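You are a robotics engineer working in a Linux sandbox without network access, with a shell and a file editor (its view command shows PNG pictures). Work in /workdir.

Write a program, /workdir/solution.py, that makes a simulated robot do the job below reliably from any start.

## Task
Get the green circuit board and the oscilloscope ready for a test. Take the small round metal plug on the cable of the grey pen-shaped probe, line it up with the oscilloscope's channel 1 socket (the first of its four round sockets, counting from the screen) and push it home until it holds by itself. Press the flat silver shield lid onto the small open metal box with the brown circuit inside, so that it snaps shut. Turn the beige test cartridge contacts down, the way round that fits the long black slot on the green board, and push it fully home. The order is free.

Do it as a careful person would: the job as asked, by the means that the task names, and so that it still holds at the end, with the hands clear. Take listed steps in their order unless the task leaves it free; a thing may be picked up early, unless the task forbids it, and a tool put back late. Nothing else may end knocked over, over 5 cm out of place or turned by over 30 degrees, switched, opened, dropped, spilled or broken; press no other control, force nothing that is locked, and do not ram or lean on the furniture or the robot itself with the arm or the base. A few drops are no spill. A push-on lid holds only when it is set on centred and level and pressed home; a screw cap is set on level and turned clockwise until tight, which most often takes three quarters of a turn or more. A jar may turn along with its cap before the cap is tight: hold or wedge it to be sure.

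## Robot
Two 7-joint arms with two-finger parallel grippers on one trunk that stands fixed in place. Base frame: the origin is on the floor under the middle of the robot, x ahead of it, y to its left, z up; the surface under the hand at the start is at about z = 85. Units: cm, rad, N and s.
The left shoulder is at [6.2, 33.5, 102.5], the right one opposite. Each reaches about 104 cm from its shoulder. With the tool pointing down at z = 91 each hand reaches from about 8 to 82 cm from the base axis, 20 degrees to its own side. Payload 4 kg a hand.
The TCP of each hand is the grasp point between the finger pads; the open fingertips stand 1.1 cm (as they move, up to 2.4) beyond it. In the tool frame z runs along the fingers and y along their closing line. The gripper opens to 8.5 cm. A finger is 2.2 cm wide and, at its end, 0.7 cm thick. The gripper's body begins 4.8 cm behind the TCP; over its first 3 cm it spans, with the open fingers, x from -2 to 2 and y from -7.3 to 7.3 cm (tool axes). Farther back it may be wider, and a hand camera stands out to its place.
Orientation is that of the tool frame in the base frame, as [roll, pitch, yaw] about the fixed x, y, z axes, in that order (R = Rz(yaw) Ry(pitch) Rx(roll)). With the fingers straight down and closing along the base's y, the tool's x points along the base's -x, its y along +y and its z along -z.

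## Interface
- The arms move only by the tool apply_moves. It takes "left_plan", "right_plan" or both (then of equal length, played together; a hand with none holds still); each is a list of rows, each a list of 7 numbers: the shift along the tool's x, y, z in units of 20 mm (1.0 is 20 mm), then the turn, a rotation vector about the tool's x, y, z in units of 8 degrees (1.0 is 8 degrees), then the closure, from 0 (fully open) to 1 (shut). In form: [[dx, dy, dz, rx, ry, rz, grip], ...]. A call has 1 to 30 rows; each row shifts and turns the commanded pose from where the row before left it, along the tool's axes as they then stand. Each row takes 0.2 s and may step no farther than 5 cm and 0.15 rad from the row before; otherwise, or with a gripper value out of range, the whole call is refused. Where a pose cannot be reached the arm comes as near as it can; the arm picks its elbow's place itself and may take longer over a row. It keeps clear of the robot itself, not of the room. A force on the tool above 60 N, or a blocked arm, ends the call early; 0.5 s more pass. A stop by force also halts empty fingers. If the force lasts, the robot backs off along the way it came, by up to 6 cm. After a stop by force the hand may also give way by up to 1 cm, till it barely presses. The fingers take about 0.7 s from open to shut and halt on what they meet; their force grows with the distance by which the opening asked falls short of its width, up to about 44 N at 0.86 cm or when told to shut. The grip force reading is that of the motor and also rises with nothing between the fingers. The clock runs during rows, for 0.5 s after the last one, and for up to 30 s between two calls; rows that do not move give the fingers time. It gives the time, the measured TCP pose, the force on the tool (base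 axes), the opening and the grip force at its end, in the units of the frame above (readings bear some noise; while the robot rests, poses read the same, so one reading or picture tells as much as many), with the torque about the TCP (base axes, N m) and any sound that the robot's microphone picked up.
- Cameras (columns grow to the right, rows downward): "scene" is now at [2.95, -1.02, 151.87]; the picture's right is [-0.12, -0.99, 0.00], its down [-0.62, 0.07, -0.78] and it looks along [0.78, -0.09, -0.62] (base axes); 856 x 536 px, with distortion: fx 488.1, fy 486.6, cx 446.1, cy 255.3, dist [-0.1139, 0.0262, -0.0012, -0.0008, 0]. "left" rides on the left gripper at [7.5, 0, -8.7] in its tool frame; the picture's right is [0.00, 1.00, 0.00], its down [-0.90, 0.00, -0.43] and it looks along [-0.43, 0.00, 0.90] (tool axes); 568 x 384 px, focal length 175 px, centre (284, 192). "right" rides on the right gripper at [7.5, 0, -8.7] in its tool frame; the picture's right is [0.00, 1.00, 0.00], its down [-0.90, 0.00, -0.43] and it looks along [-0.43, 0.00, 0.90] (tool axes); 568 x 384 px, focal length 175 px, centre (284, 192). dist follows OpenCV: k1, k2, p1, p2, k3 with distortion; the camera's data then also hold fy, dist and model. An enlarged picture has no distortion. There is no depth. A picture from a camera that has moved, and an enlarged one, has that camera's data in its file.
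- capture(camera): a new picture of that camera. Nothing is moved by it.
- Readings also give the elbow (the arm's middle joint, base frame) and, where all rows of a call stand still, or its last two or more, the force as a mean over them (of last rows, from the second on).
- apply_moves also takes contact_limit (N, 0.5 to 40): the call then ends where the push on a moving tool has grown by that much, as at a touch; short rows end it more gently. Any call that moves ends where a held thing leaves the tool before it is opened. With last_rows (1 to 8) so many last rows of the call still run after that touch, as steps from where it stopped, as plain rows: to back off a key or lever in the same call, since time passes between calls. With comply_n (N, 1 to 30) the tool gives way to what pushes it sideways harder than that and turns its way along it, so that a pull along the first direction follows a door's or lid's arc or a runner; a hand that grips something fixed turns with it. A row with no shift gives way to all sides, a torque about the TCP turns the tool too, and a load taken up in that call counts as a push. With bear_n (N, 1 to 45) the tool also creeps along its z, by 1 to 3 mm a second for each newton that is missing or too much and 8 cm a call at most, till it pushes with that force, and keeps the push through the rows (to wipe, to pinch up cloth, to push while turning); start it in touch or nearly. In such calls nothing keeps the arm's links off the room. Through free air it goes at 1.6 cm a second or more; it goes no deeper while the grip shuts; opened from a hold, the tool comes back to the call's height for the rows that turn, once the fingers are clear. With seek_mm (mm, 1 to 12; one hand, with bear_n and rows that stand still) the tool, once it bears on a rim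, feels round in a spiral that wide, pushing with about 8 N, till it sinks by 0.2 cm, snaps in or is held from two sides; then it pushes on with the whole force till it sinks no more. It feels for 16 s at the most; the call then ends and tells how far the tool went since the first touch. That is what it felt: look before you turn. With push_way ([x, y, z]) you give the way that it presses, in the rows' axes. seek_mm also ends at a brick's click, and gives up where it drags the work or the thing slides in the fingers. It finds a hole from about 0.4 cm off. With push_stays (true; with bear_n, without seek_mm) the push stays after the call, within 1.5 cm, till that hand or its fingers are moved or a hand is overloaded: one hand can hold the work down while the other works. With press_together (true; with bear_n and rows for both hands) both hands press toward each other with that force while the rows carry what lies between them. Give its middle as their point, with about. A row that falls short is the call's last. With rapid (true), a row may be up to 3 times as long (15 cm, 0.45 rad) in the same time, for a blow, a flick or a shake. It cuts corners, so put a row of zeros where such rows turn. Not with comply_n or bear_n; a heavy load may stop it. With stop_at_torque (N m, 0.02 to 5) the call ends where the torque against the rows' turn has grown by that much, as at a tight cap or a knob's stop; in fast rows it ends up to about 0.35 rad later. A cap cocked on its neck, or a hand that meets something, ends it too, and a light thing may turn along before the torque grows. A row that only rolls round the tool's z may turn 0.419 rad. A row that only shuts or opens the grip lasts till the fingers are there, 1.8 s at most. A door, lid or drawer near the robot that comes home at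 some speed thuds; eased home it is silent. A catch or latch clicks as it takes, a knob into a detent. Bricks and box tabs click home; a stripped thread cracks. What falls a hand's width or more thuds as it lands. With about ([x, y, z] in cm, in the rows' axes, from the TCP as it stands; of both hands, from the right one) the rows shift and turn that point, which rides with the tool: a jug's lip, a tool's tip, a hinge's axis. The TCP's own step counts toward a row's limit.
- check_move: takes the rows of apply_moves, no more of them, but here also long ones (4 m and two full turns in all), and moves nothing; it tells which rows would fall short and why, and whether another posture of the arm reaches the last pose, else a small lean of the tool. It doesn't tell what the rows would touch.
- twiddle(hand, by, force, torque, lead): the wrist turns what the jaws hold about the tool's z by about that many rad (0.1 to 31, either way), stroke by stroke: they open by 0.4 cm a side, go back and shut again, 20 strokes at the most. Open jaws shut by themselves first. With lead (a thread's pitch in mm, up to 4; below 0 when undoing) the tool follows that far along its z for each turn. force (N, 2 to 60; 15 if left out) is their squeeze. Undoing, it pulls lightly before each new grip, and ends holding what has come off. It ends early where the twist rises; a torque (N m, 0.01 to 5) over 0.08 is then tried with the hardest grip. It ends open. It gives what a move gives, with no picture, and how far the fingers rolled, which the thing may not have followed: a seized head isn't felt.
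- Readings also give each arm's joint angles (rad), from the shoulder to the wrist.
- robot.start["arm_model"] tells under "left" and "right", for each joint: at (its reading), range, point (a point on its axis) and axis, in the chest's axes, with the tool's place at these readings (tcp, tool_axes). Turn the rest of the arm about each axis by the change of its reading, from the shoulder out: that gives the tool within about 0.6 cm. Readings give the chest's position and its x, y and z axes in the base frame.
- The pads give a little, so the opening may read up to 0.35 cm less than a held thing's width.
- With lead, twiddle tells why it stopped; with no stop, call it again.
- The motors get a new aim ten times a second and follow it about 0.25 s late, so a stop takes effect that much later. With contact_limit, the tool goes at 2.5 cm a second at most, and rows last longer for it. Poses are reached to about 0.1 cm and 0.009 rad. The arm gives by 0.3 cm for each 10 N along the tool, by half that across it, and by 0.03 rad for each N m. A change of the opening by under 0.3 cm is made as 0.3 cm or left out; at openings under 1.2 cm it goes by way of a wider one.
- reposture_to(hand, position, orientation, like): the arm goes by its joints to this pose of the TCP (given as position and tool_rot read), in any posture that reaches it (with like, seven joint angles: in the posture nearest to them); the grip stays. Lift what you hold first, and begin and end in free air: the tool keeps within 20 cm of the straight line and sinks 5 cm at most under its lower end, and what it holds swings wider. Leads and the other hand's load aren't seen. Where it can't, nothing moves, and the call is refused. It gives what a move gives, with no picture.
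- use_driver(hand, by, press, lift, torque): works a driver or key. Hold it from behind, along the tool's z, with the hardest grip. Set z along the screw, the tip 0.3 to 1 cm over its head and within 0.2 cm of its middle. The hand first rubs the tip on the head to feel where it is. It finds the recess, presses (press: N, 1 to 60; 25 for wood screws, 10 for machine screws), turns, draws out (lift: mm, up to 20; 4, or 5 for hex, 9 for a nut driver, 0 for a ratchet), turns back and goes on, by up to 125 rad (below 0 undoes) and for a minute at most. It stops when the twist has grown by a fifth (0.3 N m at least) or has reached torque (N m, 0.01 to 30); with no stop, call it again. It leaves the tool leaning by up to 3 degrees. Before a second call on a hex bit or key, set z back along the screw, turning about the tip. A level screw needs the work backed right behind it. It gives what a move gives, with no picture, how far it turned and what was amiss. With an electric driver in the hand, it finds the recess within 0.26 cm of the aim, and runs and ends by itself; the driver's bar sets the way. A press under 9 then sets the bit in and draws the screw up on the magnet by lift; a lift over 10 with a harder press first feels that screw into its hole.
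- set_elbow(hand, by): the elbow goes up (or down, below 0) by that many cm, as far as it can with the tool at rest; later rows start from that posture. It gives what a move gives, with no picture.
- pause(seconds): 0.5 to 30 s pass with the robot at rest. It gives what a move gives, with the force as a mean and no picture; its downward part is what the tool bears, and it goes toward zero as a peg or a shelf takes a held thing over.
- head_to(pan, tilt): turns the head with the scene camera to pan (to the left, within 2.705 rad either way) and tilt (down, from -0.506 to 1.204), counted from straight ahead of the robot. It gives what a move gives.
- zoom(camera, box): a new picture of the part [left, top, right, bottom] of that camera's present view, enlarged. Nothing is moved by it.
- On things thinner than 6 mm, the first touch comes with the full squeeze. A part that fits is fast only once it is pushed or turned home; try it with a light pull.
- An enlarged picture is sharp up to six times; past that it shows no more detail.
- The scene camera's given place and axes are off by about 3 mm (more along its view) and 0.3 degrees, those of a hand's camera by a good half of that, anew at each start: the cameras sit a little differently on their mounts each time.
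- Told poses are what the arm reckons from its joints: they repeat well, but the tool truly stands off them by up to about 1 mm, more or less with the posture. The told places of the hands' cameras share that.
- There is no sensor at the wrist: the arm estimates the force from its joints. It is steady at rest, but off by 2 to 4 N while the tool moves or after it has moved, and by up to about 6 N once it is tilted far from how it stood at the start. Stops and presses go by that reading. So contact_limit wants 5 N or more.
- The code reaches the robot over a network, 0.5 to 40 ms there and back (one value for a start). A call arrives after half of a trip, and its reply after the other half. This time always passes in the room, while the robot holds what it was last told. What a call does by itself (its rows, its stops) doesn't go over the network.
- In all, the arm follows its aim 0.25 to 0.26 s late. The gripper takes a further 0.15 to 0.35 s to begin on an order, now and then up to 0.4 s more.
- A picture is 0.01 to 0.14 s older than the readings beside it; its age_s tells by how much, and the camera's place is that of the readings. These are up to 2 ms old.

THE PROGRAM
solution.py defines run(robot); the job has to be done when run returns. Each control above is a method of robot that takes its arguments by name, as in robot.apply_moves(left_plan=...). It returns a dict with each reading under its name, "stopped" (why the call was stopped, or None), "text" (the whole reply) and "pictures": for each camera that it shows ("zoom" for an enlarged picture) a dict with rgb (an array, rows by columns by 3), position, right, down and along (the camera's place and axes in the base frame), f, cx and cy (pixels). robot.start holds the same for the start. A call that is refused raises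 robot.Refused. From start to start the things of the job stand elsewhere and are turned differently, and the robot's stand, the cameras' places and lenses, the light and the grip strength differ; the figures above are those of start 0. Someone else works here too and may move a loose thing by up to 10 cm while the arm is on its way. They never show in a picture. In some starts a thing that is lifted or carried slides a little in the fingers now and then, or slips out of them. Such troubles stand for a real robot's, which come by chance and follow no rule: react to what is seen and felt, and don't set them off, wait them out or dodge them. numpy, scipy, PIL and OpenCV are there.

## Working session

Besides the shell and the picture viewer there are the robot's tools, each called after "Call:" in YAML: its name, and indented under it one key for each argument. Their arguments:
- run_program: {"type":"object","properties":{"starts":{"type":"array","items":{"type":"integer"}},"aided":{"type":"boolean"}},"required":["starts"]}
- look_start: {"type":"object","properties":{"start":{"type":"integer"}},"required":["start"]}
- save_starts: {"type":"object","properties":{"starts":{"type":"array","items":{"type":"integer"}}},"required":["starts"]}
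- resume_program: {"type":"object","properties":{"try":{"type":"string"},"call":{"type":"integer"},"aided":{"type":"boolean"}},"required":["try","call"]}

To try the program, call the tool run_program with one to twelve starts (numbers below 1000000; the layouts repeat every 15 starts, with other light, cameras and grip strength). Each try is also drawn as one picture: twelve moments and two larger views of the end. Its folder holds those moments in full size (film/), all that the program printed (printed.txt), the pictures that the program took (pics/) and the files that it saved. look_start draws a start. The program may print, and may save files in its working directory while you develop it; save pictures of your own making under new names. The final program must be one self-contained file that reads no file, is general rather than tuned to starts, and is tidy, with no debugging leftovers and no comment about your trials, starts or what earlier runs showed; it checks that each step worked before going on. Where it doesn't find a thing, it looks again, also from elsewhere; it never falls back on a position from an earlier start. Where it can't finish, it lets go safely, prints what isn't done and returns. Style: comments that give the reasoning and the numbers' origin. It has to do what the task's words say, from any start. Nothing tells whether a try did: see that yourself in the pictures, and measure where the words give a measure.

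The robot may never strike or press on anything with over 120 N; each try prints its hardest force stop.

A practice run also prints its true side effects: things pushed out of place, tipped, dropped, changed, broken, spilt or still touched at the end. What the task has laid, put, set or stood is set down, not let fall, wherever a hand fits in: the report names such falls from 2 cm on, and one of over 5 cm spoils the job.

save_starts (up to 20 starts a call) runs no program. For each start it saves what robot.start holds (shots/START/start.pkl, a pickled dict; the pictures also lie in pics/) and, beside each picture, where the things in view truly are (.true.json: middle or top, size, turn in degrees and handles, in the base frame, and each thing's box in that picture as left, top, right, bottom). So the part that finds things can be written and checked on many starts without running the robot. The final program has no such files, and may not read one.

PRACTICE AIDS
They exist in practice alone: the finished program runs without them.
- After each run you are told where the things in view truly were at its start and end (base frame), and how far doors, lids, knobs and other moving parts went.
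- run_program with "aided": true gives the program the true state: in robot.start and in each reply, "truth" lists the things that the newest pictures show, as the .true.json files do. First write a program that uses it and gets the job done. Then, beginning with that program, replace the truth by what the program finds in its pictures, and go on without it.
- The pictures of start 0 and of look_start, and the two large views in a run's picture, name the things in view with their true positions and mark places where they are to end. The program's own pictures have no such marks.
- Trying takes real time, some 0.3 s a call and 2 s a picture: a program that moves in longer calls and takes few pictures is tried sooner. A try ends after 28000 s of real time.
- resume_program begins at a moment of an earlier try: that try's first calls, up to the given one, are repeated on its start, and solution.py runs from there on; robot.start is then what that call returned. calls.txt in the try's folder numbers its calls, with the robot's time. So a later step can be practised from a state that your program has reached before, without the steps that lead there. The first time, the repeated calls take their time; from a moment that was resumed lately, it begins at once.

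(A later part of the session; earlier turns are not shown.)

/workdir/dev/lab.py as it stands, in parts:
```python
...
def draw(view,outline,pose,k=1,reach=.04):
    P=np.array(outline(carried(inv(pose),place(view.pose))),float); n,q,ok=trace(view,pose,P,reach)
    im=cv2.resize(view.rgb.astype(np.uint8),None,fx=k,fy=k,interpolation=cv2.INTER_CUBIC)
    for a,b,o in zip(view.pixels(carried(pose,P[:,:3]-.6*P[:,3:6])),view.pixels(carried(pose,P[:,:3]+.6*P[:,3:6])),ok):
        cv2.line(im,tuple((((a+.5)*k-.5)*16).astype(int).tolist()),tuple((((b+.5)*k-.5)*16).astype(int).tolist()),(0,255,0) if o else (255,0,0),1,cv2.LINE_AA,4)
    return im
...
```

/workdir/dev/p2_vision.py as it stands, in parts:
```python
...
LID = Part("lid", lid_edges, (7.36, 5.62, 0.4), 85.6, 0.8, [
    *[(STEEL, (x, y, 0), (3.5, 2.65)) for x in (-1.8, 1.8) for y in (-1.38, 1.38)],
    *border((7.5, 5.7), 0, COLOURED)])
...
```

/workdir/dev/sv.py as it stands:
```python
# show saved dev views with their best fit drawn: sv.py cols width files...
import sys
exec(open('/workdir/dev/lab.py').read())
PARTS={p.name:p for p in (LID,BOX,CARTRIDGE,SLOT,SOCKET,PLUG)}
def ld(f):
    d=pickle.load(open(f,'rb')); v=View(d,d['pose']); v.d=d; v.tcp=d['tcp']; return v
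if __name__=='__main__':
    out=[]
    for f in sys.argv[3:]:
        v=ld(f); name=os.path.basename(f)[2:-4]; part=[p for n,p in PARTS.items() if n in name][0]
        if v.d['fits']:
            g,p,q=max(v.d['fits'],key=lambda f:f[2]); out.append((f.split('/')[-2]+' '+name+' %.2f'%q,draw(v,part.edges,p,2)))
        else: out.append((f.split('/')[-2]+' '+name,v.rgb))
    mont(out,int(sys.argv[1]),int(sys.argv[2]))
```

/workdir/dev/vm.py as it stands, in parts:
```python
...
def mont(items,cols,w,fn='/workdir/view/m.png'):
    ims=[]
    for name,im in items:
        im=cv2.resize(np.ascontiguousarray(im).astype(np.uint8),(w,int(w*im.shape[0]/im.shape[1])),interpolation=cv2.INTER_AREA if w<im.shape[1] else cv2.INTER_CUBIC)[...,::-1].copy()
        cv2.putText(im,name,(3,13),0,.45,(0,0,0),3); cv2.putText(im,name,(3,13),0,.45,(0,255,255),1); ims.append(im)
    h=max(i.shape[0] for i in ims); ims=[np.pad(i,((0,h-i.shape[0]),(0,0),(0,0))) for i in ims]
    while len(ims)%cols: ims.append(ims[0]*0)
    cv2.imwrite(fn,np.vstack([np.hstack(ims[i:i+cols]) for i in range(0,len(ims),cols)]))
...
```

Call:
run_program:
  starts: [60,61,62,63,64,66,67,68,69,70,71,72]

```text
start 60: the program ran to its end; ended at 127 s after 81 calls; force stops 0; side effects: none; picture: runs/027_start60/film.png
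truly, at the start (base frame, cm): probe plug middle [71.3, -54.0, 85.7], turned -90.0 degrees; oscilloscope middle [96.7, 7.8, 94.3], turned -90.0 degrees; modulator box middle [64.5, 37.0, 86.4], turned -173.0 degrees; circuit board middle [57.8, 4.2, 86.3], turned -84.0 degrees; scrap tin middle [48.5, -14.0, 87.0], turned -90.0 degrees; board power switch middle [47.0, 10.9, 87.3], slid to 0.0 (shut 0.0, open 0.5)
truly, at the end (base frame, cm): probe plug middle [71.3, -54.0, 85.7], turned -90.0 degrees; oscilloscope middle [96.7, 7.8, 94.3], turned -90.0 degrees; modulator box middle [64.5, 37.0, 86.4], turned -173.0 degrees; circuit board middle [57.8, 4.2, 86.3], turned -84.0 degrees; channel switch middle [64.6, 34.6, 86.5], slid to 0.0 (shut 0.0, open 0.4); shield lid middle [69.6, 38.5, 86.8], turned -160.0 degrees; power connector middle [64.7, 25.2, 86.2], turned 109.0 degrees; supply lead middle [69.7, 54.0, 85.5]; grid mat middle [68.0, 24.5, 85.1], turned -90.0 degrees; supply lead plug middle [79.5, 40.1, 86.1], turned 180.0 degrees; pulled capacitor middle [57.8, 22.3, 85.5], turned -127.0 degrees; wire middle [60.9, 19.7, 85.6]; pulled capacitor middle [56.0, 19.9, 85.5], turned -56.0 degrees; wire middle [61.0, 18.7, 85.6]; wire middle [61.2, 18.9, 85.4]; wire middle [61.7, 18.6, 85.4]
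truly, parts that move: board power switch slides from 0 (shut) to 5 (open) mm: 0 at the start, 0 to 0 on the way, 0 at the end; output button slides from 0 (shut) to 2 (open) mm: -0 at the start, -0 to -0 on the way, -0 at the end; channel switch slides from 0 (shut) to 4 (open) mm: -0 at the start, -0 to -0 on the way, 0 at the end; extractor switch turns from 0 (shut) to 24 (open) degrees: -0 at the start, -0 to -0 on the way, -0 at the end
 55.8 #39 STAGED DROP ('lid', 4.7, 0.5, 5) [68.97 38.49 90.96]
 57.8 #41 Trouble: staged drop.
 82.8 #51 Trouble: the left hand cannot reach [71. 39. 92.].
 87.5 #55 Trouble: the left hand cannot reach [75. 40. 95.].
 94.6 #59 Trouble: the left hand cannot reach [75. 40. 95.].
100.6 #63 Trouble: the left hand cannot reach [75. 40. 95.].
105.7 #67 Trouble: the left hand cannot reach [75. 40. 95.].
110.5 #71 Trouble: the left hand cannot reach [75. 40. 95.].
115.1 #75 Trouble: the left hand cannot reach [75. 40. 95.].
117.1 #77 result False

start 61: the program ran to its end; ended at 125 s after 79 calls; force stops 0; side effects: none; picture: runs/027_start61/film.png
truly, at the start (base frame, cm): probe plug middle [71.3, -54.0, 85.7], turned -90.0 degrees; oscilloscope middle [96.7, 7.8, 94.3], turned -90.0 degrees; modulator box middle [52.3, 31.7, 86.4], turned 60.0 degrees; circuit board middle [66.7, 5.6, 86.3], turned -90.0 degrees; scrap tin middle [48.5, -14.0, 87.0], turned -90.0 degrees; reset button middle [56.5, -1.7, 86.7], slid to -0.0 (shut 0.0, open 0.2)
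truly, at the end (base frame, cm): probe plug middle [71.3, -54.0, 85.7], turned -90.0 degrees; oscilloscope middle [96.7, 7.8, 94.3], turned -90.0 degrees; modulator box middle [52.3, 31.7, 86.4], turned 60.0 degrees; circuit board middle [66.7, 5.6, 86.3], turned -90.0 degrees; shield lid middle [52.5, 31.6, 87.5], turned 60.0 degrees; pulled capacitor middle [56.0, 19.9, 85.5], turned -56.0 degrees; pulled capacitor middle [57.8, 22.3, 85.5], turned -127.0 degrees; pulled capacitor middle [54.6, 16.8, 85.5], turned 105.0 degrees; pulled capacitor middle [57.1, 17.3, 85.5], turned 129.0 degrees; board power switch middle [56.6, 13.3, 87.3], slid to 0.0 (shut 0.0, open 0.5); grid mat middle [68.0, 24.5, 85.1], turned -90.0 degrees; new carbon filter middle [34.0, -63.8, 85.6], turned 0.0 degrees; wire middle [71.3, 20.7, 85.4]; wire middle [71.4, 19.7, 85.4]; wire middle [71.6, 19.9, 85.4]; wire middle [72.0, 19.5, 85.4]
truly, parts that move: reset button slides from 0 (shut) to 2 (open) mm: -0 at the start, -0 to -0 on the way, -0 at the end; channel switch slides from 0 (shut) to 4 (open) mm: 0 at the start, 0 to 0 on the way, 0 at the end; output button slides from 0 (shut) to 2 (open) mm: -0 at the start, -0 to -0 on the way, -0 at the end; board power switch slides from 0 (shut) to 5 (open) mm: 0 at the start, 0 to 0 on the way, 0 at the end
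 56.3 #39 STAGED DROP ('lid', -4.6, 1, -10) [55.49 35.19 90.95]
 58.5 #41 Trouble: staged drop.
119.0 #75 result True

start 62: the program ran to its end; ended at 114 s after 79 calls; force stops 0; side effects: none; picture: runs/027_start62/film.png
truly, at the start (base frame, cm): probe plug middle [71.3, -59.0, 85.7], turned -90.0 degrees; oscilloscope middle [96.7, 2.8, 94.3], turned -90.0 degrees; modulator box middle [63.5, 29.4, 86.4], turned -178.0 degrees; circuit board middle [66.7, 0.6, 86.3], turned -90.0 degrees; scrap tin middle [48.5, -19.0, 87.0], turned -90.0 degrees
truly, at the end (base frame, cm): probe plug middle [71.3, -59.0, 85.7], turned -90.0 degrees; oscilloscope middle [96.7, 2.8, 94.3], turned -90.0 degrees; modulator box middle [63.6, 29.4, 86.4], turned -178.0 degrees; circuit board middle [66.7, 0.6, 86.3], turned -90.0 degrees; shield lid middle [63.6, 29.7, 87.5], turned -178.0 degrees; channel switch middle [63.5, 26.9, 86.5], slid to 0.0 (shut 0.0, open 0.4); grid mat middle [68.0, 19.5, 85.1], turned -90.0 degrees; board power switch middle [56.6, 8.3, 87.3], slid to 0.0 (shut 0.0, open 0.5); wire middle [71.3, 15.7, 85.4]; power connector middle [75.7, 20.8, 86.2], turned 103.0 degrees; wire middle [71.4, 14.7, 85.4]; wire middle [71.6, 14.9, 85.4]; wire middle [72.0, 14.5, 85.4]; supply lead plug middle [79.5, 35.1, 86.1], turned 180.0 degrees; supply lead middle [69.7, 49.0, 85.5]; new carbon filter middle [34.0, -68.8, 85.6], turned 0.0 degrees
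truly, parts that move: output button slides from 0 (shut) to 2 (open) mm: -0 at the start, -0 to -0 on the way, -0 at the end; channel switch slides from 0 (shut) to 4 (open) mm: 0 at the start, 0 to 0 on the way, 0 at the end; board power switch slides from 0 (shut) to 5 (open) mm: 0 at the start, 0 to 0 on the way, 0 at the end
 55.7 #39 STAGED DROP ('lid', 0, 4.2, 0) [63.41 33.75 91.11]
 57.8 #41 Trouble: staged drop.
107.6 #75 result True

start 63: the program ran to its end; ended at 208 s after 144 calls; force stops 0; side effects: none; picture: runs/027_start63/film.png
truly, at the start (base frame, cm): probe plug middle [71.3, -54.0, 85.7], turned -90.0 degrees; oscilloscope middle [96.7, 7.8, 94.3], turned -90.0 degrees; modulator box middle [48.9, 9.5, 86.4], turned 100.0 degrees; circuit board middle [66.7, 5.6, 86.3], turned -90.0 degrees; scrap tin middle [48.5, -14.0, 87.0], turned -90.0 degrees; reset button middle [56.5, -1.7, 86.7], slid to -0.0 (shut 0.0, open 0.2); board power switch middle [56.6, 13.3, 87.3], slid to 0.0 (shut 0.0, open 0.5); pulled capacitor middle [56.0, 19.9, 85.5], turned -56.0 degrees
truly, at the end (base frame, cm): probe plug middle [71.3, -54.0, 85.7], turned -90.0 degrees; oscilloscope middle [96.7, 7.8, 94.3], turned -90.0 degrees; modulator box middle [49.0, 9.5, 86.4], turned 100.0 degrees; circuit board middle [66.7, 5.6, 86.3], turned -90.0 degrees; shield lid middle [49.2, 9.6, 87.5], turned 100.0 degrees; board power switch middle [56.6, 13.3, 87.3], slid to 0.0 (shut 0.0, open 0.5); pulled capacitor middle [54.6, 16.8, 85.5], turned 105.0 degrees; pulled capacitor middle [57.1, 17.3, 85.5], turned 129.0 degrees; reset button middle [56.5, -1.7, 86.7], slid to -0.0 (shut 0.0, open 0.2); pulled capacitor middle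 [56.0, 19.9, 85.5], turned -56.0 degrees; pulled capacitor middle [60.0, 17.5, 85.5], turned -154.0 degrees; pulled capacitor middle [59.8, 19.8, 85.5], turned -178.0 degrees; scrap tin middle [48.5, -14.0, 87.0], turned -90.0 degrees; new carbon filter middle [34.0, -63.8, 85.6], turned 0.0 degrees; grid mat middle [68.0, 24.5, 85.1], turned -90.0 degrees; power connector middle [75.7, 25.8, 86.2], turned 103.0 degrees
truly, parts that move: reset button slides from 0 (shut) to 2 (open) mm: -0 at the start, -0 to -0 on the way, -0 at the end; board power switch slides from 0 (shut) to 5 (open) mm: 0 at the start, 0 to 0 on the way, 0 at the end; output button slides from 0 (shut) to 2 (open) mm: -0 at the start, -0 to -0 on the way, -0 at the end; oscilloscope power button slides from 0 (shut) to 2 (open) mm: -0 at the start, -0 to -0 on the way, -0 at the end; channel switch slides from 0 (shut) to 4 (open) mm: 0 at the start, 0 to 0 on the way, 0 at the end
 55.4 #37 Trouble: stopped in row 8 (left hand): the held thing left the tool; the commanded pose is now the measured one.
 86.7 #61 STAGED DROP ('lid', 0, -3.3, 15) [45.79  8.98 90.7 ]
 89.0 #63 Trouble: staged drop.
202.5 #140 result True

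start 64: the program ran to its end; ended at 124 s after 80 calls; force stops 0; side effects: none; picture: runs/027_start64/film.png
truly, at the start (base frame, cm): probe plug middle [71.3, -54.0, 85.7], turned -90.0 degrees; oscilloscope middle [96.7, 7.8, 94.3], turned -90.0 degrees; modulator box middle [47.4, 6.1, 86.4], turned 178.0 degrees; circuit board middle [75.7, 7.9, 86.3], turned 6.0 degrees; scrap tin middle [48.5, -14.0, 87.0], turned -90.0 degrees; power connector middle [54.7, 14.6, 86.2], turned -161.0 degrees
truly, at the end (base frame, cm): probe plug middle [71.3, -54.0, 85.7], turned -90.0 degrees; oscilloscope middle [96.7, 7.8, 94.3], turned -90.0 degrees; modulator box middle [47.5, 6.1, 86.4], turned 178.0 degrees; circuit board middle [75.7, 7.9, 86.3], turned 6.0 degrees; shield lid middle [47.5, 6.3, 87.5], turned 177.0 degrees; power connector middle [54.7, 14.6, 86.2], turned -161.0 degrees; pulled capacitor middle [54.6, 16.8, 85.5], turned 105.0 degrees; wire middle [60.2, 10.9, 85.4]; pulled capacitor middle [56.0, 19.9, 85.5], turned -56.0 degrees; scrap tin middle [48.5, -14.0, 87.0], turned -90.0 degrees; wire middle [60.9, 11.2, 85.4]; wire middle [61.1, 11.0, 85.4]; wire middle [61.3, 11.7, 85.4]; pulled capacitor middle [57.8, 22.3, 85.5], turned -127.0 degrees; pulled capacitor middle [60.2, 22.0, 85.5], turned -131.0 degrees; new carbon filter middle [34.0, -63.8, 85.6], turned 0.0 degrees
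truly, parts that move: output button slides from 0 (shut) to 2 (open) mm: -0 at the start, -0 to -0 on the way, -0 at the end; voltage dial turns from 0 (shut) to 270 (open) degrees: 0 at the start, 0 to 0 on the way, 0 at the end; channel switch slides from 0 (shut) to 4 (open) mm: -0 at the start, -0 to -0 on the way, 0 at the end
 60.7 #41 STAGED DROP ('lid', 5.5, 0, 0) [52.9   6.2  90.81]
 63.0 #43 Trouble: staged drop.
118.2 #76 result True

start 66: the program ran to its end; ended at 239 s after 191 calls; force stops 0; side effects: none; picture: runs/027_start66/film.png
truly, at the start (base frame, cm): probe plug middle [71.3, -54.0, 85.7], turned -90.0 degrees; oscilloscope middle [96.7, 7.8, 94.3], turned -90.0 degrees; modulator box middle [63.5, 26.3, 86.4], turned 177.0 degrees; circuit board middle [66.7, 5.6, 86.3], turned -90.0 degrees; scrap tin middle [48.5, -14.0, 87.0], turned -90.0 degrees; reset button middle [56.5, -1.7, 86.7], slid to -0.0 (shut 0.0, open 0.2); pulled capacitor middle [54.6, 16.8, 85.5], turned 105.0 degrees; board power switch middle [56.6, 13.3, 87.3], slid to 0.0 (shut 0.0, open 0.5); pulled capacitor middle [56.0, 19.9, 85.5], turned -56.0 degrees
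truly, at the end (base frame, cm): probe plug middle [71.3, -54.0, 85.7], turned -90.0 degrees; oscilloscope middle [96.7, 7.8, 94.3], turned -90.0 degrees; modulator box middle [63.3, 26.2, 86.4], turned 179.0 degrees; circuit board middle [66.7, 5.6, 86.3], turned -90.0 degrees; shield lid middle [63.7, 26.5, 87.5], turned 179.0 degrees; pulled capacitor middle [57.8, 22.3, 85.5], turned -127.0 degrees; pulled capacitor middle [56.0, 19.9, 85.5], turned -56.0 degrees; pulled capacitor middle [60.2, 22.0, 85.5], turned -131.0 degrees; pulled capacitor middle [59.9, 19.8, 85.5], turned -177.0 degrees; pulled capacitor middle [57.1, 17.3, 85.5], turned 129.0 degrees; pulled capacitor middle [54.6, 16.8, 85.5], turned 105.0 degrees; pulled capacitor middle [60.0, 17.5, 85.5], turned -154.0 degrees; board power switch middle [56.6, 13.3, 87.3], slid to 0.0 (shut 0.0, open 0.5); grid mat middle [68.0, 24.5, 85.1], turned -90.0 degrees; wire middle [71.3, 20.7, 85.4]; wire middle [71.4, 19.7, 85.4]
truly, parts that move: reset button slides from 0 (shut) to 2 (open) mm: -0 at the start, -0 to -0 on the way, -0 at the end; board power switch slides from 0 (shut) to 5 (open) mm: 0 at the start, 0 to 0 on the way, 0 at the end; frequency button slides from 0 (shut) to 2 (open) mm: -0 at the start, -0 to -0 on the way, -0 at the end; channel switch slides from 0 (shut) to 4 (open) mm: 0 at the start, 0 to 0 on the way, 0 at the end
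 46.6 #34 Trouble: stopped in row 3 (left hand): the held thing left the tool; the commanded pose is now the measured one.
 75.0 #56 STAGED DROP ('lid', 0, -7, 0) [63.04 19.69 90.8 ]
 77.2 #58 Trouble: staged drop.
101.7 #80 Trouble: stopped in row 6 (left hand): the held thing left the tool; the commanded pose is now the measured one.
127.5 #102 Trouble: stopped in row 6 (left hand): the held thing left the tool; the commanded pose is now the measured one.
149.2 #119 Trouble: stopped in row 2 (left hand): the held thing left the tool; the commanded pose is now the measured one.
169.9 #135 Trouble: stopped in row 3 (left hand): the held thing left the tool; the commanded pose is now the measured one.
193.9 #157 Trouble: stopped in row 3 (left hand): the held thing left the tool; the commanded pose is now the measured one.
229.9 #184 Trouble: stopped in row 3 (left hand): the held thing left the tool; the commanded pose is now the measured one.
233.7 #187 result False

start 67: the program ran to its end; ended at 117 s after 78 calls; force stops 0; side effects: none; picture: runs/027_start67/film.png
truly, at the start (base frame, cm): probe plug middle [71.3, -54.0, 85.7], turned -90.0 degrees; oscilloscope middle [96.7, 7.8, 94.3], turned -90.0 degrees; modulator box middle [51.4, 37.1, 86.4], turned -51.0 degrees; circuit board middle [66.7, 5.6, 86.3], turned -90.0 degrees; scrap tin middle [48.5, -14.0, 87.0], turned -90.0 degrees
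truly, at the end (base frame, cm): probe plug middle [71.3, -54.0, 85.7], turned -90.0 degrees; oscilloscope middle [96.7, 7.8, 94.3], turned -90.0 degrees; modulator box middle [51.5, 37.1, 86.4], turned -51.0 degrees; circuit board middle [66.7, 5.6, 86.3], turned -90.0 degrees; shield lid middle [51.3, 36.9, 87.5], turned -51.0 degrees; channel switch middle [53.5, 38.5, 86.5], slid to 0.0 (shut 0.0, open 0.4); pulled capacitor middle [56.0, 19.9, 85.5], turned -56.0 degrees; board power switch middle [56.6, 13.3, 87.3], slid to 0.0 (shut 0.0, open 0.5); grid mat middle [68.0, 24.5, 85.1], turned -90.0 degrees; new carbon filter middle [34.0, -63.8, 85.6], turned 0.0 degrees; supply lead middle [69.7, 54.0, 85.5]; wire middle [71.3, 20.7, 85.4]; wire middle [71.4, 19.7, 85.4]; wire middle [71.6, 19.9, 85.4]; wire middle [72.0, 19.5, 85.4]; power connector middle [75.7, 25.8, 86.2], turned 103.0 degrees
truly, parts that move: channel switch slides from 0 (shut) to 4 (open) mm: 0 at the start, 0 to 0 on the way, 0 at the end; output button slides from 0 (shut) to 2 (open) mm: -0 at the start, -0 to -0 on the way, -0 at the end; board power switch slides from 0 (shut) to 5 (open) mm: 0 at the start, 0 to 0 on the way, 0 at the end
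 55.7 #39 STAGED DROP ('lid', 1.5, -1, 20) [51.09 38.57 91.31]
 58.0 #41 Trouble: staged drop.
111.0 #74 result True

start 68: the program ran to its end; ended at 562 s after 409 calls; force stops 0; side effects: none; picture: runs/027_start68/film.png
truly, at the start (base frame, cm): probe plug middle [71.3, -64.0, 85.7], turned -90.0 degrees; oscilloscope middle [96.6, -2.2, 94.3], turned -90.0 degrees; modulator box middle [47.7, 23.2, 86.4], turned 67.0 degrees; circuit board middle [66.7, -4.4, 86.3], turned -90.0 degrees; scrap tin middle [48.5, -24.0, 87.0], turned -90.0 degrees
truly, at the end (base frame, cm): probe plug middle [71.3, -64.0, 85.7], turned -90.0 degrees; oscilloscope middle [96.6, -2.2, 94.3], turned -90.0 degrees; modulator box middle [47.7, 23.2, 86.4], turned 67.0 degrees; circuit board middle [66.7, -4.4, 86.3], turned -90.0 degrees; shield lid middle [44.5, 24.2, 86.8], turned -109.0 degrees; board power switch middle [56.6, 3.3, 87.3], slid to 0.0 (shut 0.0, open 0.5); new carbon filter middle [34.0, -73.8, 85.6], turned 0.0 degrees; grid mat middle [68.0, 14.5, 85.1], turned -90.0 degrees; wire middle [71.3, 10.7, 85.4]; wire middle [71.3, 9.7, 85.4]
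truly, parts that move: channel switch slides from 0 (shut) to 4 (open) mm: 0 at the start, 0 to 0 on the way, 0 at the end; reset button slides from 0 (shut) to 2 (open) mm: -0 at the start, -0 to -0 on the way, -0 at the end; board power switch slides from 0 (shut) to 5 (open) mm: 0 at the start, 0 to 0 on the way, 0 at the end
 52.0 #36 Trouble: stopped in row 8 (left hand): the held thing left the tool; the commanded pose is now the measured one.
100.2 #75 STAGED DROP ('lid', -4, 0, 60) [46.39 19.5  90.89]
102.5 #77 Trouble: staged drop.
135.0 #96 Trouble: stopped in row 10 (left hand): the held thing left the tool; the commanded pose is now the measured one.
200.2 #139 Trouble: stopped in row 5 (left hand): the held thing left the tool; the commanded pose is now the measured one.
286.4 #206 Trouble: the lid cannot be made out.
375.7 #272 Trouble: the lid cannot be made out.
461.8 #337 Trouble: the lid cannot be made out.
552.7 #403 Trouble: the lid cannot be made out.
557.9 #405 result False

start 69: the program ran to its end; ended at 114 s after 79 calls; force stops 0; side effects: none; picture: runs/027_start69/film.png
truly, at the start (base frame, cm): probe plug middle [71.3, -54.0, 85.7], turned -90.0 degrees; oscilloscope middle [96.7, 7.8, 94.3], turned -90.0 degrees; modulator box middle [65.1, 37.3, 86.4], turned -142.0 degrees; circuit board middle [66.7, 5.6, 86.3], turned -90.0 degrees; scrap tin middle [48.5, -14.0, 87.0], turned -90.0 degrees; board power switch middle [56.6, 13.3, 87.3], slid to 0.0 (shut 0.0, open 0.5)
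truly, at the end (base frame, cm): probe plug middle [71.3, -54.0, 85.7], turned -90.0 degrees; oscilloscope middle [96.7, 7.8, 94.3], turned -90.0 degrees; modulator box middle [65.1, 37.3, 86.4], turned -142.0 degrees; circuit board middle [66.7, 5.6, 86.3], turned -90.0 degrees; shield lid middle [65.0, 37.5, 87.5], turned -142.0 degrees; channel switch middle [66.5, 35.2, 86.5], slid to 0.0 (shut 0.0, open 0.4); pulled capacitor middle [57.8, 22.3, 85.5], turned -127.0 degrees; pulled capacitor middle [60.2, 22.0, 85.5], turned -131.0 degrees; pulled capacitor middle [56.0, 19.9, 85.5], turned -56.0 degrees; grid mat middle [68.0, 24.5, 85.1], turned -90.0 degrees; pulled capacitor middle [57.1, 17.3, 85.5], turned 129.0 degrees; supply lead middle [69.7, 54.0, 85.5]; pulled capacitor middle [54.6, 16.8, 85.5], turned 105.0 degrees; power connector middle [75.7, 25.8, 86.2], turned 103.0 degrees; supply lead plug middle [79.5, 40.1, 86.1], turned 180.0 degrees; wire middle [71.3, 20.7, 85.4]
truly, parts that move: board power switch slides from 0 (shut) to 5 (open) mm: 0 at the start, 0 to 0 on the way, 0 at the end; output button slides from 0 (shut) to 2 (open) mm: -0 at the start, -0 to -0 on the way, -0 at the end; channel switch slides from 0 (shut) to 4 (open) mm: 0 at the start, 0 to 0 on the way, 0 at the end
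 52.3 #39 STAGED DROP ('lid', 0, 5, 10) [61.82 41.41 90.79]
 54.5 #41 Trouble: staged drop.
108.7 #75 result True

start 70: the program ran to its end; ended at 117 s after 81 calls; force stops 0; side effects: none; picture: runs/027_start70/film.png
truly, at the start (base frame, cm): probe plug middle [71.3, -49.0, 85.7], turned -90.0 degrees; oscilloscope middle [96.7, 12.8, 94.3], turned -90.0 degrees; modulator box middle [63.7, 36.0, 86.4], turned 104.0 degrees; circuit board middle [66.7, 10.6, 86.3], turned -90.0 degrees; scrap tin middle [48.5, -9.0, 87.0], turned -90.0 degrees
truly, at the end (base frame, cm): probe plug middle [71.3, -49.0, 85.7], turned -90.0 degrees; oscilloscope middle [96.7, 12.8, 94.3], turned -90.0 degrees; modulator box middle [63.8, 36.0, 86.4], turned 104.0 degrees; circuit board middle [66.7, 10.6, 86.3], turned -90.0 degrees; shield lid middle [64.0, 36.1, 87.5], turned 104.0 degrees; channel switch middle [61.3, 35.6, 86.5], slid to 0.0 (shut 0.0, open 0.4); pulled capacitor middle [57.8, 27.3, 85.5], turned -127.0 degrees; pulled capacitor middle [60.2, 27.0, 85.5], turned -131.0 degrees; pulled capacitor middle [56.0, 24.9, 85.5], turned -56.0 degrees; pulled capacitor middle [59.8, 24.8, 85.5], turned -178.0 degrees; pulled capacitor middle [60.0, 22.5, 85.5], turned -154.0 degrees; grid mat middle [68.0, 29.5, 85.1], turned -90.0 degrees; pulled capacitor middle [57.1, 22.3, 85.5], turned 129.0 degrees; pulled capacitor middle [54.6, 21.8, 85.5], turned 105.0 degrees; board power switch middle [56.6, 18.3, 87.3], slid to 0.0 (shut 0.0, open 0.5); wire middle [71.3, 25.7, 85.4]
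truly, parts that move: board power switch slides from 0 (shut) to 5 (open) mm: 0 at the start, 0 to 0 on the way, 0 at the end; output button slides from 0 (shut) to 2 (open) mm: -0 at the start, -0 to -0 on the way, -0 at the end; oscilloscope power button slides from 0 (shut) to 2 (open) mm: -0 at the start, -0 to -0 on the way, -0 at the end; channel switch slides from 0 (shut) to 4 (open) mm: 0 at the start, 0 to 0 on the way, 0 at the end
 55.4 #41 STAGED DROP ('lid', 6, 0, 0) [62.62 41.96 90.84]
 57.7 #43 Trouble: staged drop.
111.5 #77 result True

start 71: the program ran to its end; ended at 188 s after 133 calls; force stops 0; side effects: old cap was pushed out of place; picture: runs/027_start71/film.png
truly, at the start (base frame, cm): probe plug middle [71.3, -49.0, 85.7], turned -90.0 degrees; oscilloscope middle [96.7, 12.8, 94.3], turned -90.0 degrees; modulator box middle [52.2, 29.8, 86.4], turned 14.0 degrees; circuit board middle [69.8, 8.7, 86.3], turned -89.0 degrees; scrap tin middle [48.5, -9.0, 87.0], turned -90.0 degrees
truly, at the end (base frame, cm): probe plug middle [71.3, -49.0, 85.7], turned -90.0 degrees; oscilloscope middle [96.7, 12.8, 94.3], turned -90.0 degrees; modulator box middle [52.2, 29.7, 86.4], turned 14.0 degrees; circuit board middle [69.8, 8.7, 86.3], turned -89.0 degrees; shield lid middle [52.3, 29.5, 87.5], turned 14.0 degrees; pulled capacitor middle [56.0, 24.9, 85.5], turned -56.0 degrees; pulled capacitor middle [57.8, 27.3, 85.5], turned -127.0 degrees; board power switch middle [59.6, 16.2, 87.3], slid to 0.0 (shut 0.0, open 0.5); grid mat middle [68.0, 29.5, 85.1], turned -90.0 degrees; new carbon filter middle [34.0, -58.8, 85.6], turned 0.0 degrees; wire middle [74.2, 23.9, 85.4]; wire middle [74.2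, 22.9, 85.4]; wire middle [74.5, 23.1, 85.4]; wire middle [74.9, 22.7, 85.4]; power connector middle [78.4, 29.0, 86.2], turned 104.0 degrees; supply lead plug middle [79.5, 45.1, 86.1], turned 180.0 degrees
truly, parts that move: channel switch slides from 0 (shut) to 4 (open) mm: 0 at the start, 0 to 0 on the way, 0 at the end; output button slides from 0 (shut) to 2 (open) mm: -0 at the start, -0 to -0 on the way, -0 at the end; board power switch slides from 0 (shut) to 5 (open) mm: 0 at the start, 0 to 0 on the way, 0 at the end
 62.0 #38 Trouble: stopped in row 11 (left hand): the held thing left the tool; the commanded pose is now the measured one.
 83.0 #55 Trouble: the left hand missed the lid.
120.2 #76 STAGED DROP ('lid', 0, 7, 0) [54.17 22.52 91.03]
122.4 #78 Trouble: staged drop.
143.1 #95 Trouble: stopped in row 3 (left hand): the held thing left the tool; the commanded pose is now the measured one.
181.8 #129 result True

start 72: the program ran to its end; ended at 104 s after 79 calls; force stops 0; side effects: none; picture: runs/027_start72/film.png
truly, at the start (base frame, cm): probe plug middle [71.3, -54.0, 85.7], turned -90.0 degrees; oscilloscope middle [96.7, 7.8, 94.3], turned -90.0 degrees; modulator box middle [56.5, 33.9, 86.4], turned -31.0 degrees; circuit board middle [66.7, 5.6, 86.3], turned -90.0 degrees; scrap tin middle [48.5, -14.0, 87.0], turned -90.0 degrees; board power switch middle [56.6, 13.3, 87.3], slid to 0.0 (shut 0.0, open 0.5)
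truly, at the end (base frame, cm): probe plug middle [71.3, -54.0, 85.7], turned -90.0 degrees; oscilloscope middle [96.7, 7.8, 94.3], turned -90.0 degrees; modulator box middle [56.6, 34.0, 86.4], turned -31.0 degrees; circuit board middle [66.7, 5.6, 86.3], turned -90.0 degrees; shield lid middle [56.4, 33.7, 87.5], turned -31.0 degrees; channel switch middle [58.0, 36.0, 86.5], slid to 0.0 (shut 0.0, open 0.4); board power switch middle [56.6, 13.3, 87.3], slid to 0.0 (shut 0.0, open 0.5); grid mat middle [68.0, 24.5, 85.1], turned -90.0 degrees; wire middle [71.3, 20.7, 85.4]; wire middle [71.4, 19.7, 85.4]; wire middle [71.6, 19.9, 85.4]; wire middle [72.0, 19.5, 85.4]; power connector middle [75.7, 25.8, 86.2], turned 103.0 degrees; new carbon filter middle [34.0, -63.8, 85.6], turned 0.0 degrees; supply lead middle [69.7, 54.0, 85.5]; supply lead plug middle [79.5, 40.1, 86.1], turned 180.0 degrees
truly, parts that move: board power switch slides from 0 (shut) to 5 (open) mm: 0 at the start, 0 to 0 on the way, 0 at the end; output button slides from 0 (shut) to 2 (open) mm: -0 at the start, -0 to -0 on the way, -0 at the end; channel switch slides from 0 (shut) to 4 (open) mm: 0 at the start, 0 to 0 on the way, 0 at the end
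 53.4 #39 STAGED DROP ('lid', 2, 3, -30) [53.19 32.13 90.85]
 55.7 #41 Trouble: staged drop.
 97.8 #75 result True
```

```bash
cd /workdir
for s in 66 68 71 63; do echo == $s; grep -E "seize|left the tool|STAGED|grip left|SLID|lined|DONE|missed" runs/027_start$s/log.txt | grep -v "Trouble: stop" | sed -e 's/(left hand): the held thing left the tool.*//' -e 's/F \[.*\] tcp/tcp/' | cut -c1-120; done; grep -h unfold runs/027_start6[0-3]/log.txt | head -5
```

```text
== 66
 44.2 seize lid call 32 opening 7.35 grip 25.2 tcp z 86.77 in tool [-0.05 -0.02  1.3 ]
 46.6   call 34 STOP stopped in row 3 
 65.3 seize lid call 49 opening 7.35 grip 25.8 tcp z 86.76 in tool [0.03 0.1  1.26]
 67.5 grip left lid v9 [-0.06  0.    0.11] [-0.05 -0.1  -0.02] match 0.93 4 open 7.35
 75.0 #56 STAGED DROP ('lid', 0, -7, 0) [63.04 19.69 90.8 ]
 95.5 seize lid call 73 opening 7.35 grip 25.8 tcp z 86.81 in tool [-0.01  0.    1.06]
 97.7 grip left lid v15 [-0.    0.   -0.04] [-0.14 -0.83 -0.1 ] match 0.86 4 open 7.35
101.7   call 80 STOP stopped in row 6 
121.8 seize lid call 95 opening 7.35 grip 26.3 tcp z 88.70 in tool [0.09 0.27 1.1 ]
124.0 SLID left lid v21 [-0.04  0.    0.36] [ 0.01 -0.37 -0.04] match 0.82 4 open 7.35
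127.5   call 102 STOP stopped in row 6 
146.9 seize lid call 117 opening 7.35 grip 26.1 tcp z 88.97 in tool [0.05 0.04 1.28]
149.2   call 119 STOP stopped in row 2 
168.7 seize lid call 134 opening 7.35 grip 25.9 tcp z 88.93 in tool [-0.04  0.01  1.3 ]
169.9   call 135 STOP stopped in row 3 
188.8 seize lid call 150 opening 7.35 grip 26.0 tcp z 88.91 in tool [ 0.05 -0.01  1.3 ]
191.1 grip left lid v33 [ 0.02 -0.   -0.02] [ 0.09 -0.06  0.  ] match 0.91 4 open 7.35
193.9   call 157 STOP stopped in row 3 
219.6 seize lid call 174 opening 7.35 grip 25.4 tcp z 86.76 in tool [0.04 0.02 1.29]
221.8 grip left lid v40 [-0.02 -0.    0.06] [ 0.32  0.05 -0.1 ] match 0.92 4 open 7.35
226.8 grip left lid v43 [-0.    0.01  0.03] [-0.    0.08 -0.04] match 0.91 4 open 7.35
229.9   call 184 STOP stopped in row 3 
== 68
 45.5 seize lid call 32 opening 7.36 grip 28.8 tcp z 86.81 in tool [-0.06 -0.04  1.26]
 47.8 grip left lid v6 [ 0.01 -0.   -0.03] [-0.01 -0.18 -0.16] match 1.00 4 open 7.36
 52.0   call 36 STOP stopped in row 8 
 92.6 seize lid call 68 opening 7.36 grip 28.1 tcp z 86.81 in tool [ 0.   -0.    1.24]
 94.8 grip left lid v11 [ 0.01  0.   -0.03] [-0.03 -0.11  0.03] match 0.91 4 open 7.36
100.2 #75 STAGED DROP ('lid', -4, 0, 60) [46.39 19.5  90.89]
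123.0 seize lid call 92 opening 7.36 grip 28.6 tcp z 88.08 in tool [ 0.06 -0.05  1.26]
125.6 grip left lid v17 [-0.01  0.02  0.02] [-0.1   0.01  0.1 ] match 0.66 71 open 7.36
135.0   call 96 STOP stopped in row 10 
187.5 seize lid call 132 opening 7.36 grip 28.1 tcp z 87.69 in tool [-0.06  0.01  1.31]
190.1 grip left lid v25 [-0.01  0.    0.05] [-0.06 -0.6  -0.05] match 0.76 71 open 7.36
200.2   call 139 STOP stopped in row 5 
== 71
 49.1 seize lid call 34 opening 5.6 grip 29.2 tcp z 87.33 in tool [ 0.02 -0.    1.74]
 51.3 grip left lid v7 [-0.01 -0.01 -0.03] [-0.02 -0.27 -0.03] match 0.82 71 open 5.6
 62.0   call 38 STOP stopped in row 11 
 83.0 seize lid call 55 opening 4.84 grip 0.2 tcp z 88.69 in tool [-0.02  0.06  2.17]
 83.0 #55 Trouble: the left hand missed the lid.
105.7 seize lid call 69 opening 7.36 grip 28.9 tcp z 87.91 in tool [-0.   -0.02  1.19]
108.1 grip left lid v15 [-0.15  0.02  0.08] [-0.18  0.78  0.24] match 0.78 71 open 7.36
120.2 #76 STAGED DROP ('lid', 0, 7, 0) [54.17 22.52 91.03]
140.7 seize lid call 93 opening 7.36 grip 29.2 tcp z 87.12 in tool [-0.03  0.01  1.27]
143.1   call 95 STOP stopped in row 3 
162.3 seize lid call 110 opening 7.36 grip 28.6 tcp z 86.93 in tool [ 0.02 -0.01  1.13]
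164.5 grip left lid v24 [-0.02 -0.04  0.1 ] [ 0.35  0.8  -0.47] match 0.83 4 open 7.36
168.7 grip left lid v27 [ 0.04  0.02 -0.05] [-0.04  0.49  0.13] match 0.82 4 open 7.36
172.7 lined up lid call 121 [-0.02 -0.    0.33  0.2  -0.18  0.08] twist -71 strain 0.41 lean 1 q7 64
181.8 DONE lid call 129 by sight moved [ 0.04 -0.01  0.07 -0.07  0.29 -0.5 ] match 0.99 at [52.35 29.5  87.62]
== 63
 45.8 seize lid call 32 opening 7.36 grip 20.7 tcp z 86.79 in tool [-0.03 -0.03  1.24]
 48.0 grip left lid v6 [-0.02  0.   -0.02] [ 0.09  0.09 -0.08] match 1.00 4 open 7.36
 55.4   call 37 STOP stopped in row 8 
 77.1 seize lid call 54 opening 7.36 grip 18.0 tcp z 86.53 in tool [-0.    0.01  1.11]
 79.3 grip left lid v11 [-0.07 -0.01 -0.01] [ 0.2   2.91 -0.05] match 0.83 4 open 7.36
 86.7 #61 STAGED DROP ('lid', 0, -3.3, 15) [45.79  8.98 90.7 ]
176.8 seize lid call 121 opening 7.36 grip 20.8 tcp z 87.56 in tool [0.03 0.02 1.16]
179.5 grip left lid v24 [-0.12 -0.    0.01] [ 0.18  0.55 -0.02] match 0.86 71 open 7.36
189.4 grip left lid v27 [ 0.01 -0.   -0.02] [-0.05  0.1  -0.1 ] match 0.92 4 open 7.36
193.3 lined up lid call 132 [-0.05 -0.04  0.25 -0.18 -0.36  0.36] twist 39 strain 0.22 lean 1 q7 -41
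202.5 DONE lid call 140 by sight moved [-0.01 -0.03  0.28  0.34  0.11 -0.16] match 0.99 at [49.21  9.58 87.53]
 31.1 unfold left [-20.  -9.  23.  96.   1.  83.  13.] [-1. 20.  1. 71. -0. 88.  1.] 5.2 s
 30.7 unfold left [-19.  -9.  24.  96.   1.  83.  13.] [-0. 20.  1. 72. -0. 88.  1.] 5.1 s
 31.1 unfold left [-27.  -8.  18.  96.   0.  83.  14.] [-2. 21. -1. 71.  1. 89.  0.] 5.1 s
 30.9 unfold left [-15.  -9.  27.  96.   2.  83.  12.] [-1. 20.  0. 72.  0. 88.  1.] 5.2 s
126.2 unfold left [  3. -12.  39.  96.   7.  83.   6.] [-1. 20.  0. 72. -0. 88.  1.] 6.1 s
```

```bash
cd /workdir; sed -n '/^200.2 #/,$p' runs/027_start68/log.txt | cut -c1-130 | head -14; echo; sed -n '/^ 89.0 #/,/^176/p' runs/027_start63/log.txt | cut -c1-130; cd runs; python3 - <<'E'
exec(open('/workdir/dev/sv.py').read().split("if __name__")[0])
out=[]
for f in ('68/v_26','68/v_27','68/v_28','63/v_12','63/v_13','63/v_15','71/v_09','71/v_10','60/v_09'):
    n=glob.glob('027_start'+f+'*')[0]; v=ld(n); im=v.rgb.astype(np.uint8)
    if v.d['fits']: g,p,q=max(v.d['fits'],key=lambda f:f[2]); im=draw(v,LID.edges,p,1); f+=' %.2f'%q
    out.append((f,im))
mont(out,3,560)
E
```

```text
200.2 #139 Trouble: stopped in row 5 (left hand): the held thing left the tool; the commanded pose is now the measured one.
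206.0 locate lid v28 None [0.62 0.61 0.6 ]
219.6 locate lid head [43.78 24.09 87.8  82.    1.  ] [0.79 0.81 0.82]
225.2 unfold left [-20.  -9.  23.  96.   1.  83.  13.] [-1. 21.  0. 71. -0. 88.  1.] 5.6 s
228.0 locate lid v29 [44.68 24.19 86.7  74.    1.  ] [0.83 0.83 0.82]
228.0 measure lid v30 None match [0.29 0.28 0.28 0.28]
243.4 locate lid head [ 45.88  25.69  85.6  176.     1.  ] [0.74 0.73 0.59]
249.3 unfold left [-17.  -9.  26.  96.   2.  83.  13.] [-0. 20.  1. 72. -0. 88.  1.] 5.9 s
252.7 locate lid v31 [44.68 24.29 86.7  76.    1.  ] [0.85 0.88 0.87]
256.4 locate lid v32 [44.38 24.19 85.6  56.    1.  ] [0.81 0.81 0.79]
256.4 measure lid v33 None match [0.29 0.28 0.26 0.26]
272.4 locate lid head [43.78 24.19 87.8  82.    1.  ] [0.79 0.81 0.82]
278.8 unfold left [-18. -10.  25.  96.   2.  83.  12.] [ 1. 20.  2. 72. -1. 88.  1.] 6.4 s
282.4 locate lid v34 [  44.68   24.19   86.7  -106.      1.  ] [0.83 0.83 0.82]

 89.0 #63 Trouble: staged drop.
 98.7 locate lid v14 [45.25  8.86 86.7  98.    1.  ] [0.85 0.88 0.85]
 98.7 measure lid v15 None match [0.57 0.57 0.5  0.5 ]
102.9 locate lid v16 [45.25  8.86 86.7  98.    1.  ] [0.85 0.88 0.85]
102.9 measure lid v17 None match [0.54 0.53 0.53 0.53]
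120.1 locate lid head [43.55  7.06 87.8  16.    1.  ] [0.69 0.72 0.72]
126.2 unfold left [  3. -12.  39.  96.   7.  83.   6.] [-1. 20.  0. 72. -0. 88.  1.] 6.1 s
130.1 locate lid v18 [ 44.85   8.76  86.7  104.     1.  ] [0.9  0.95 0.94]
134.0 locate lid v19 [45.15  8.86 86.7  98.    1.  ] [0.87 0.9  0.87]
134.0 measure lid v20 None match [0.54 0.54 0.47 0.46]
151.0 locate lid head [43.55  8.06 87.8  82.    1.  ] [0.7  0.71 0.73]
157.3 unfold left [  4. -12.  41.  96.   7.  83.   6.] [-0. 20.  1. 72.  0. 88.  1.] 6.3 s
160.9 locate lid v21 [ 45.05   8.76  86.7  -74.     1.  ] [0.89 0.92 0.89]
160.9 measure lid v22 [ 44.69   8.73  86.51 -79.1   26.61] match [0.74 0.74 0.74 0.74]
166.4 measure lid v23 [ 44.69   8.68  86.54 -79.06  26.38] match [0.89 0.83 0.83 0.83]
176.8 seize lid call 121 opening 7.36 grip 20.8 F [ 0.1 -0.3  0.1] tcp z 87.56 in tool [0.03 0.02 1.16]
```

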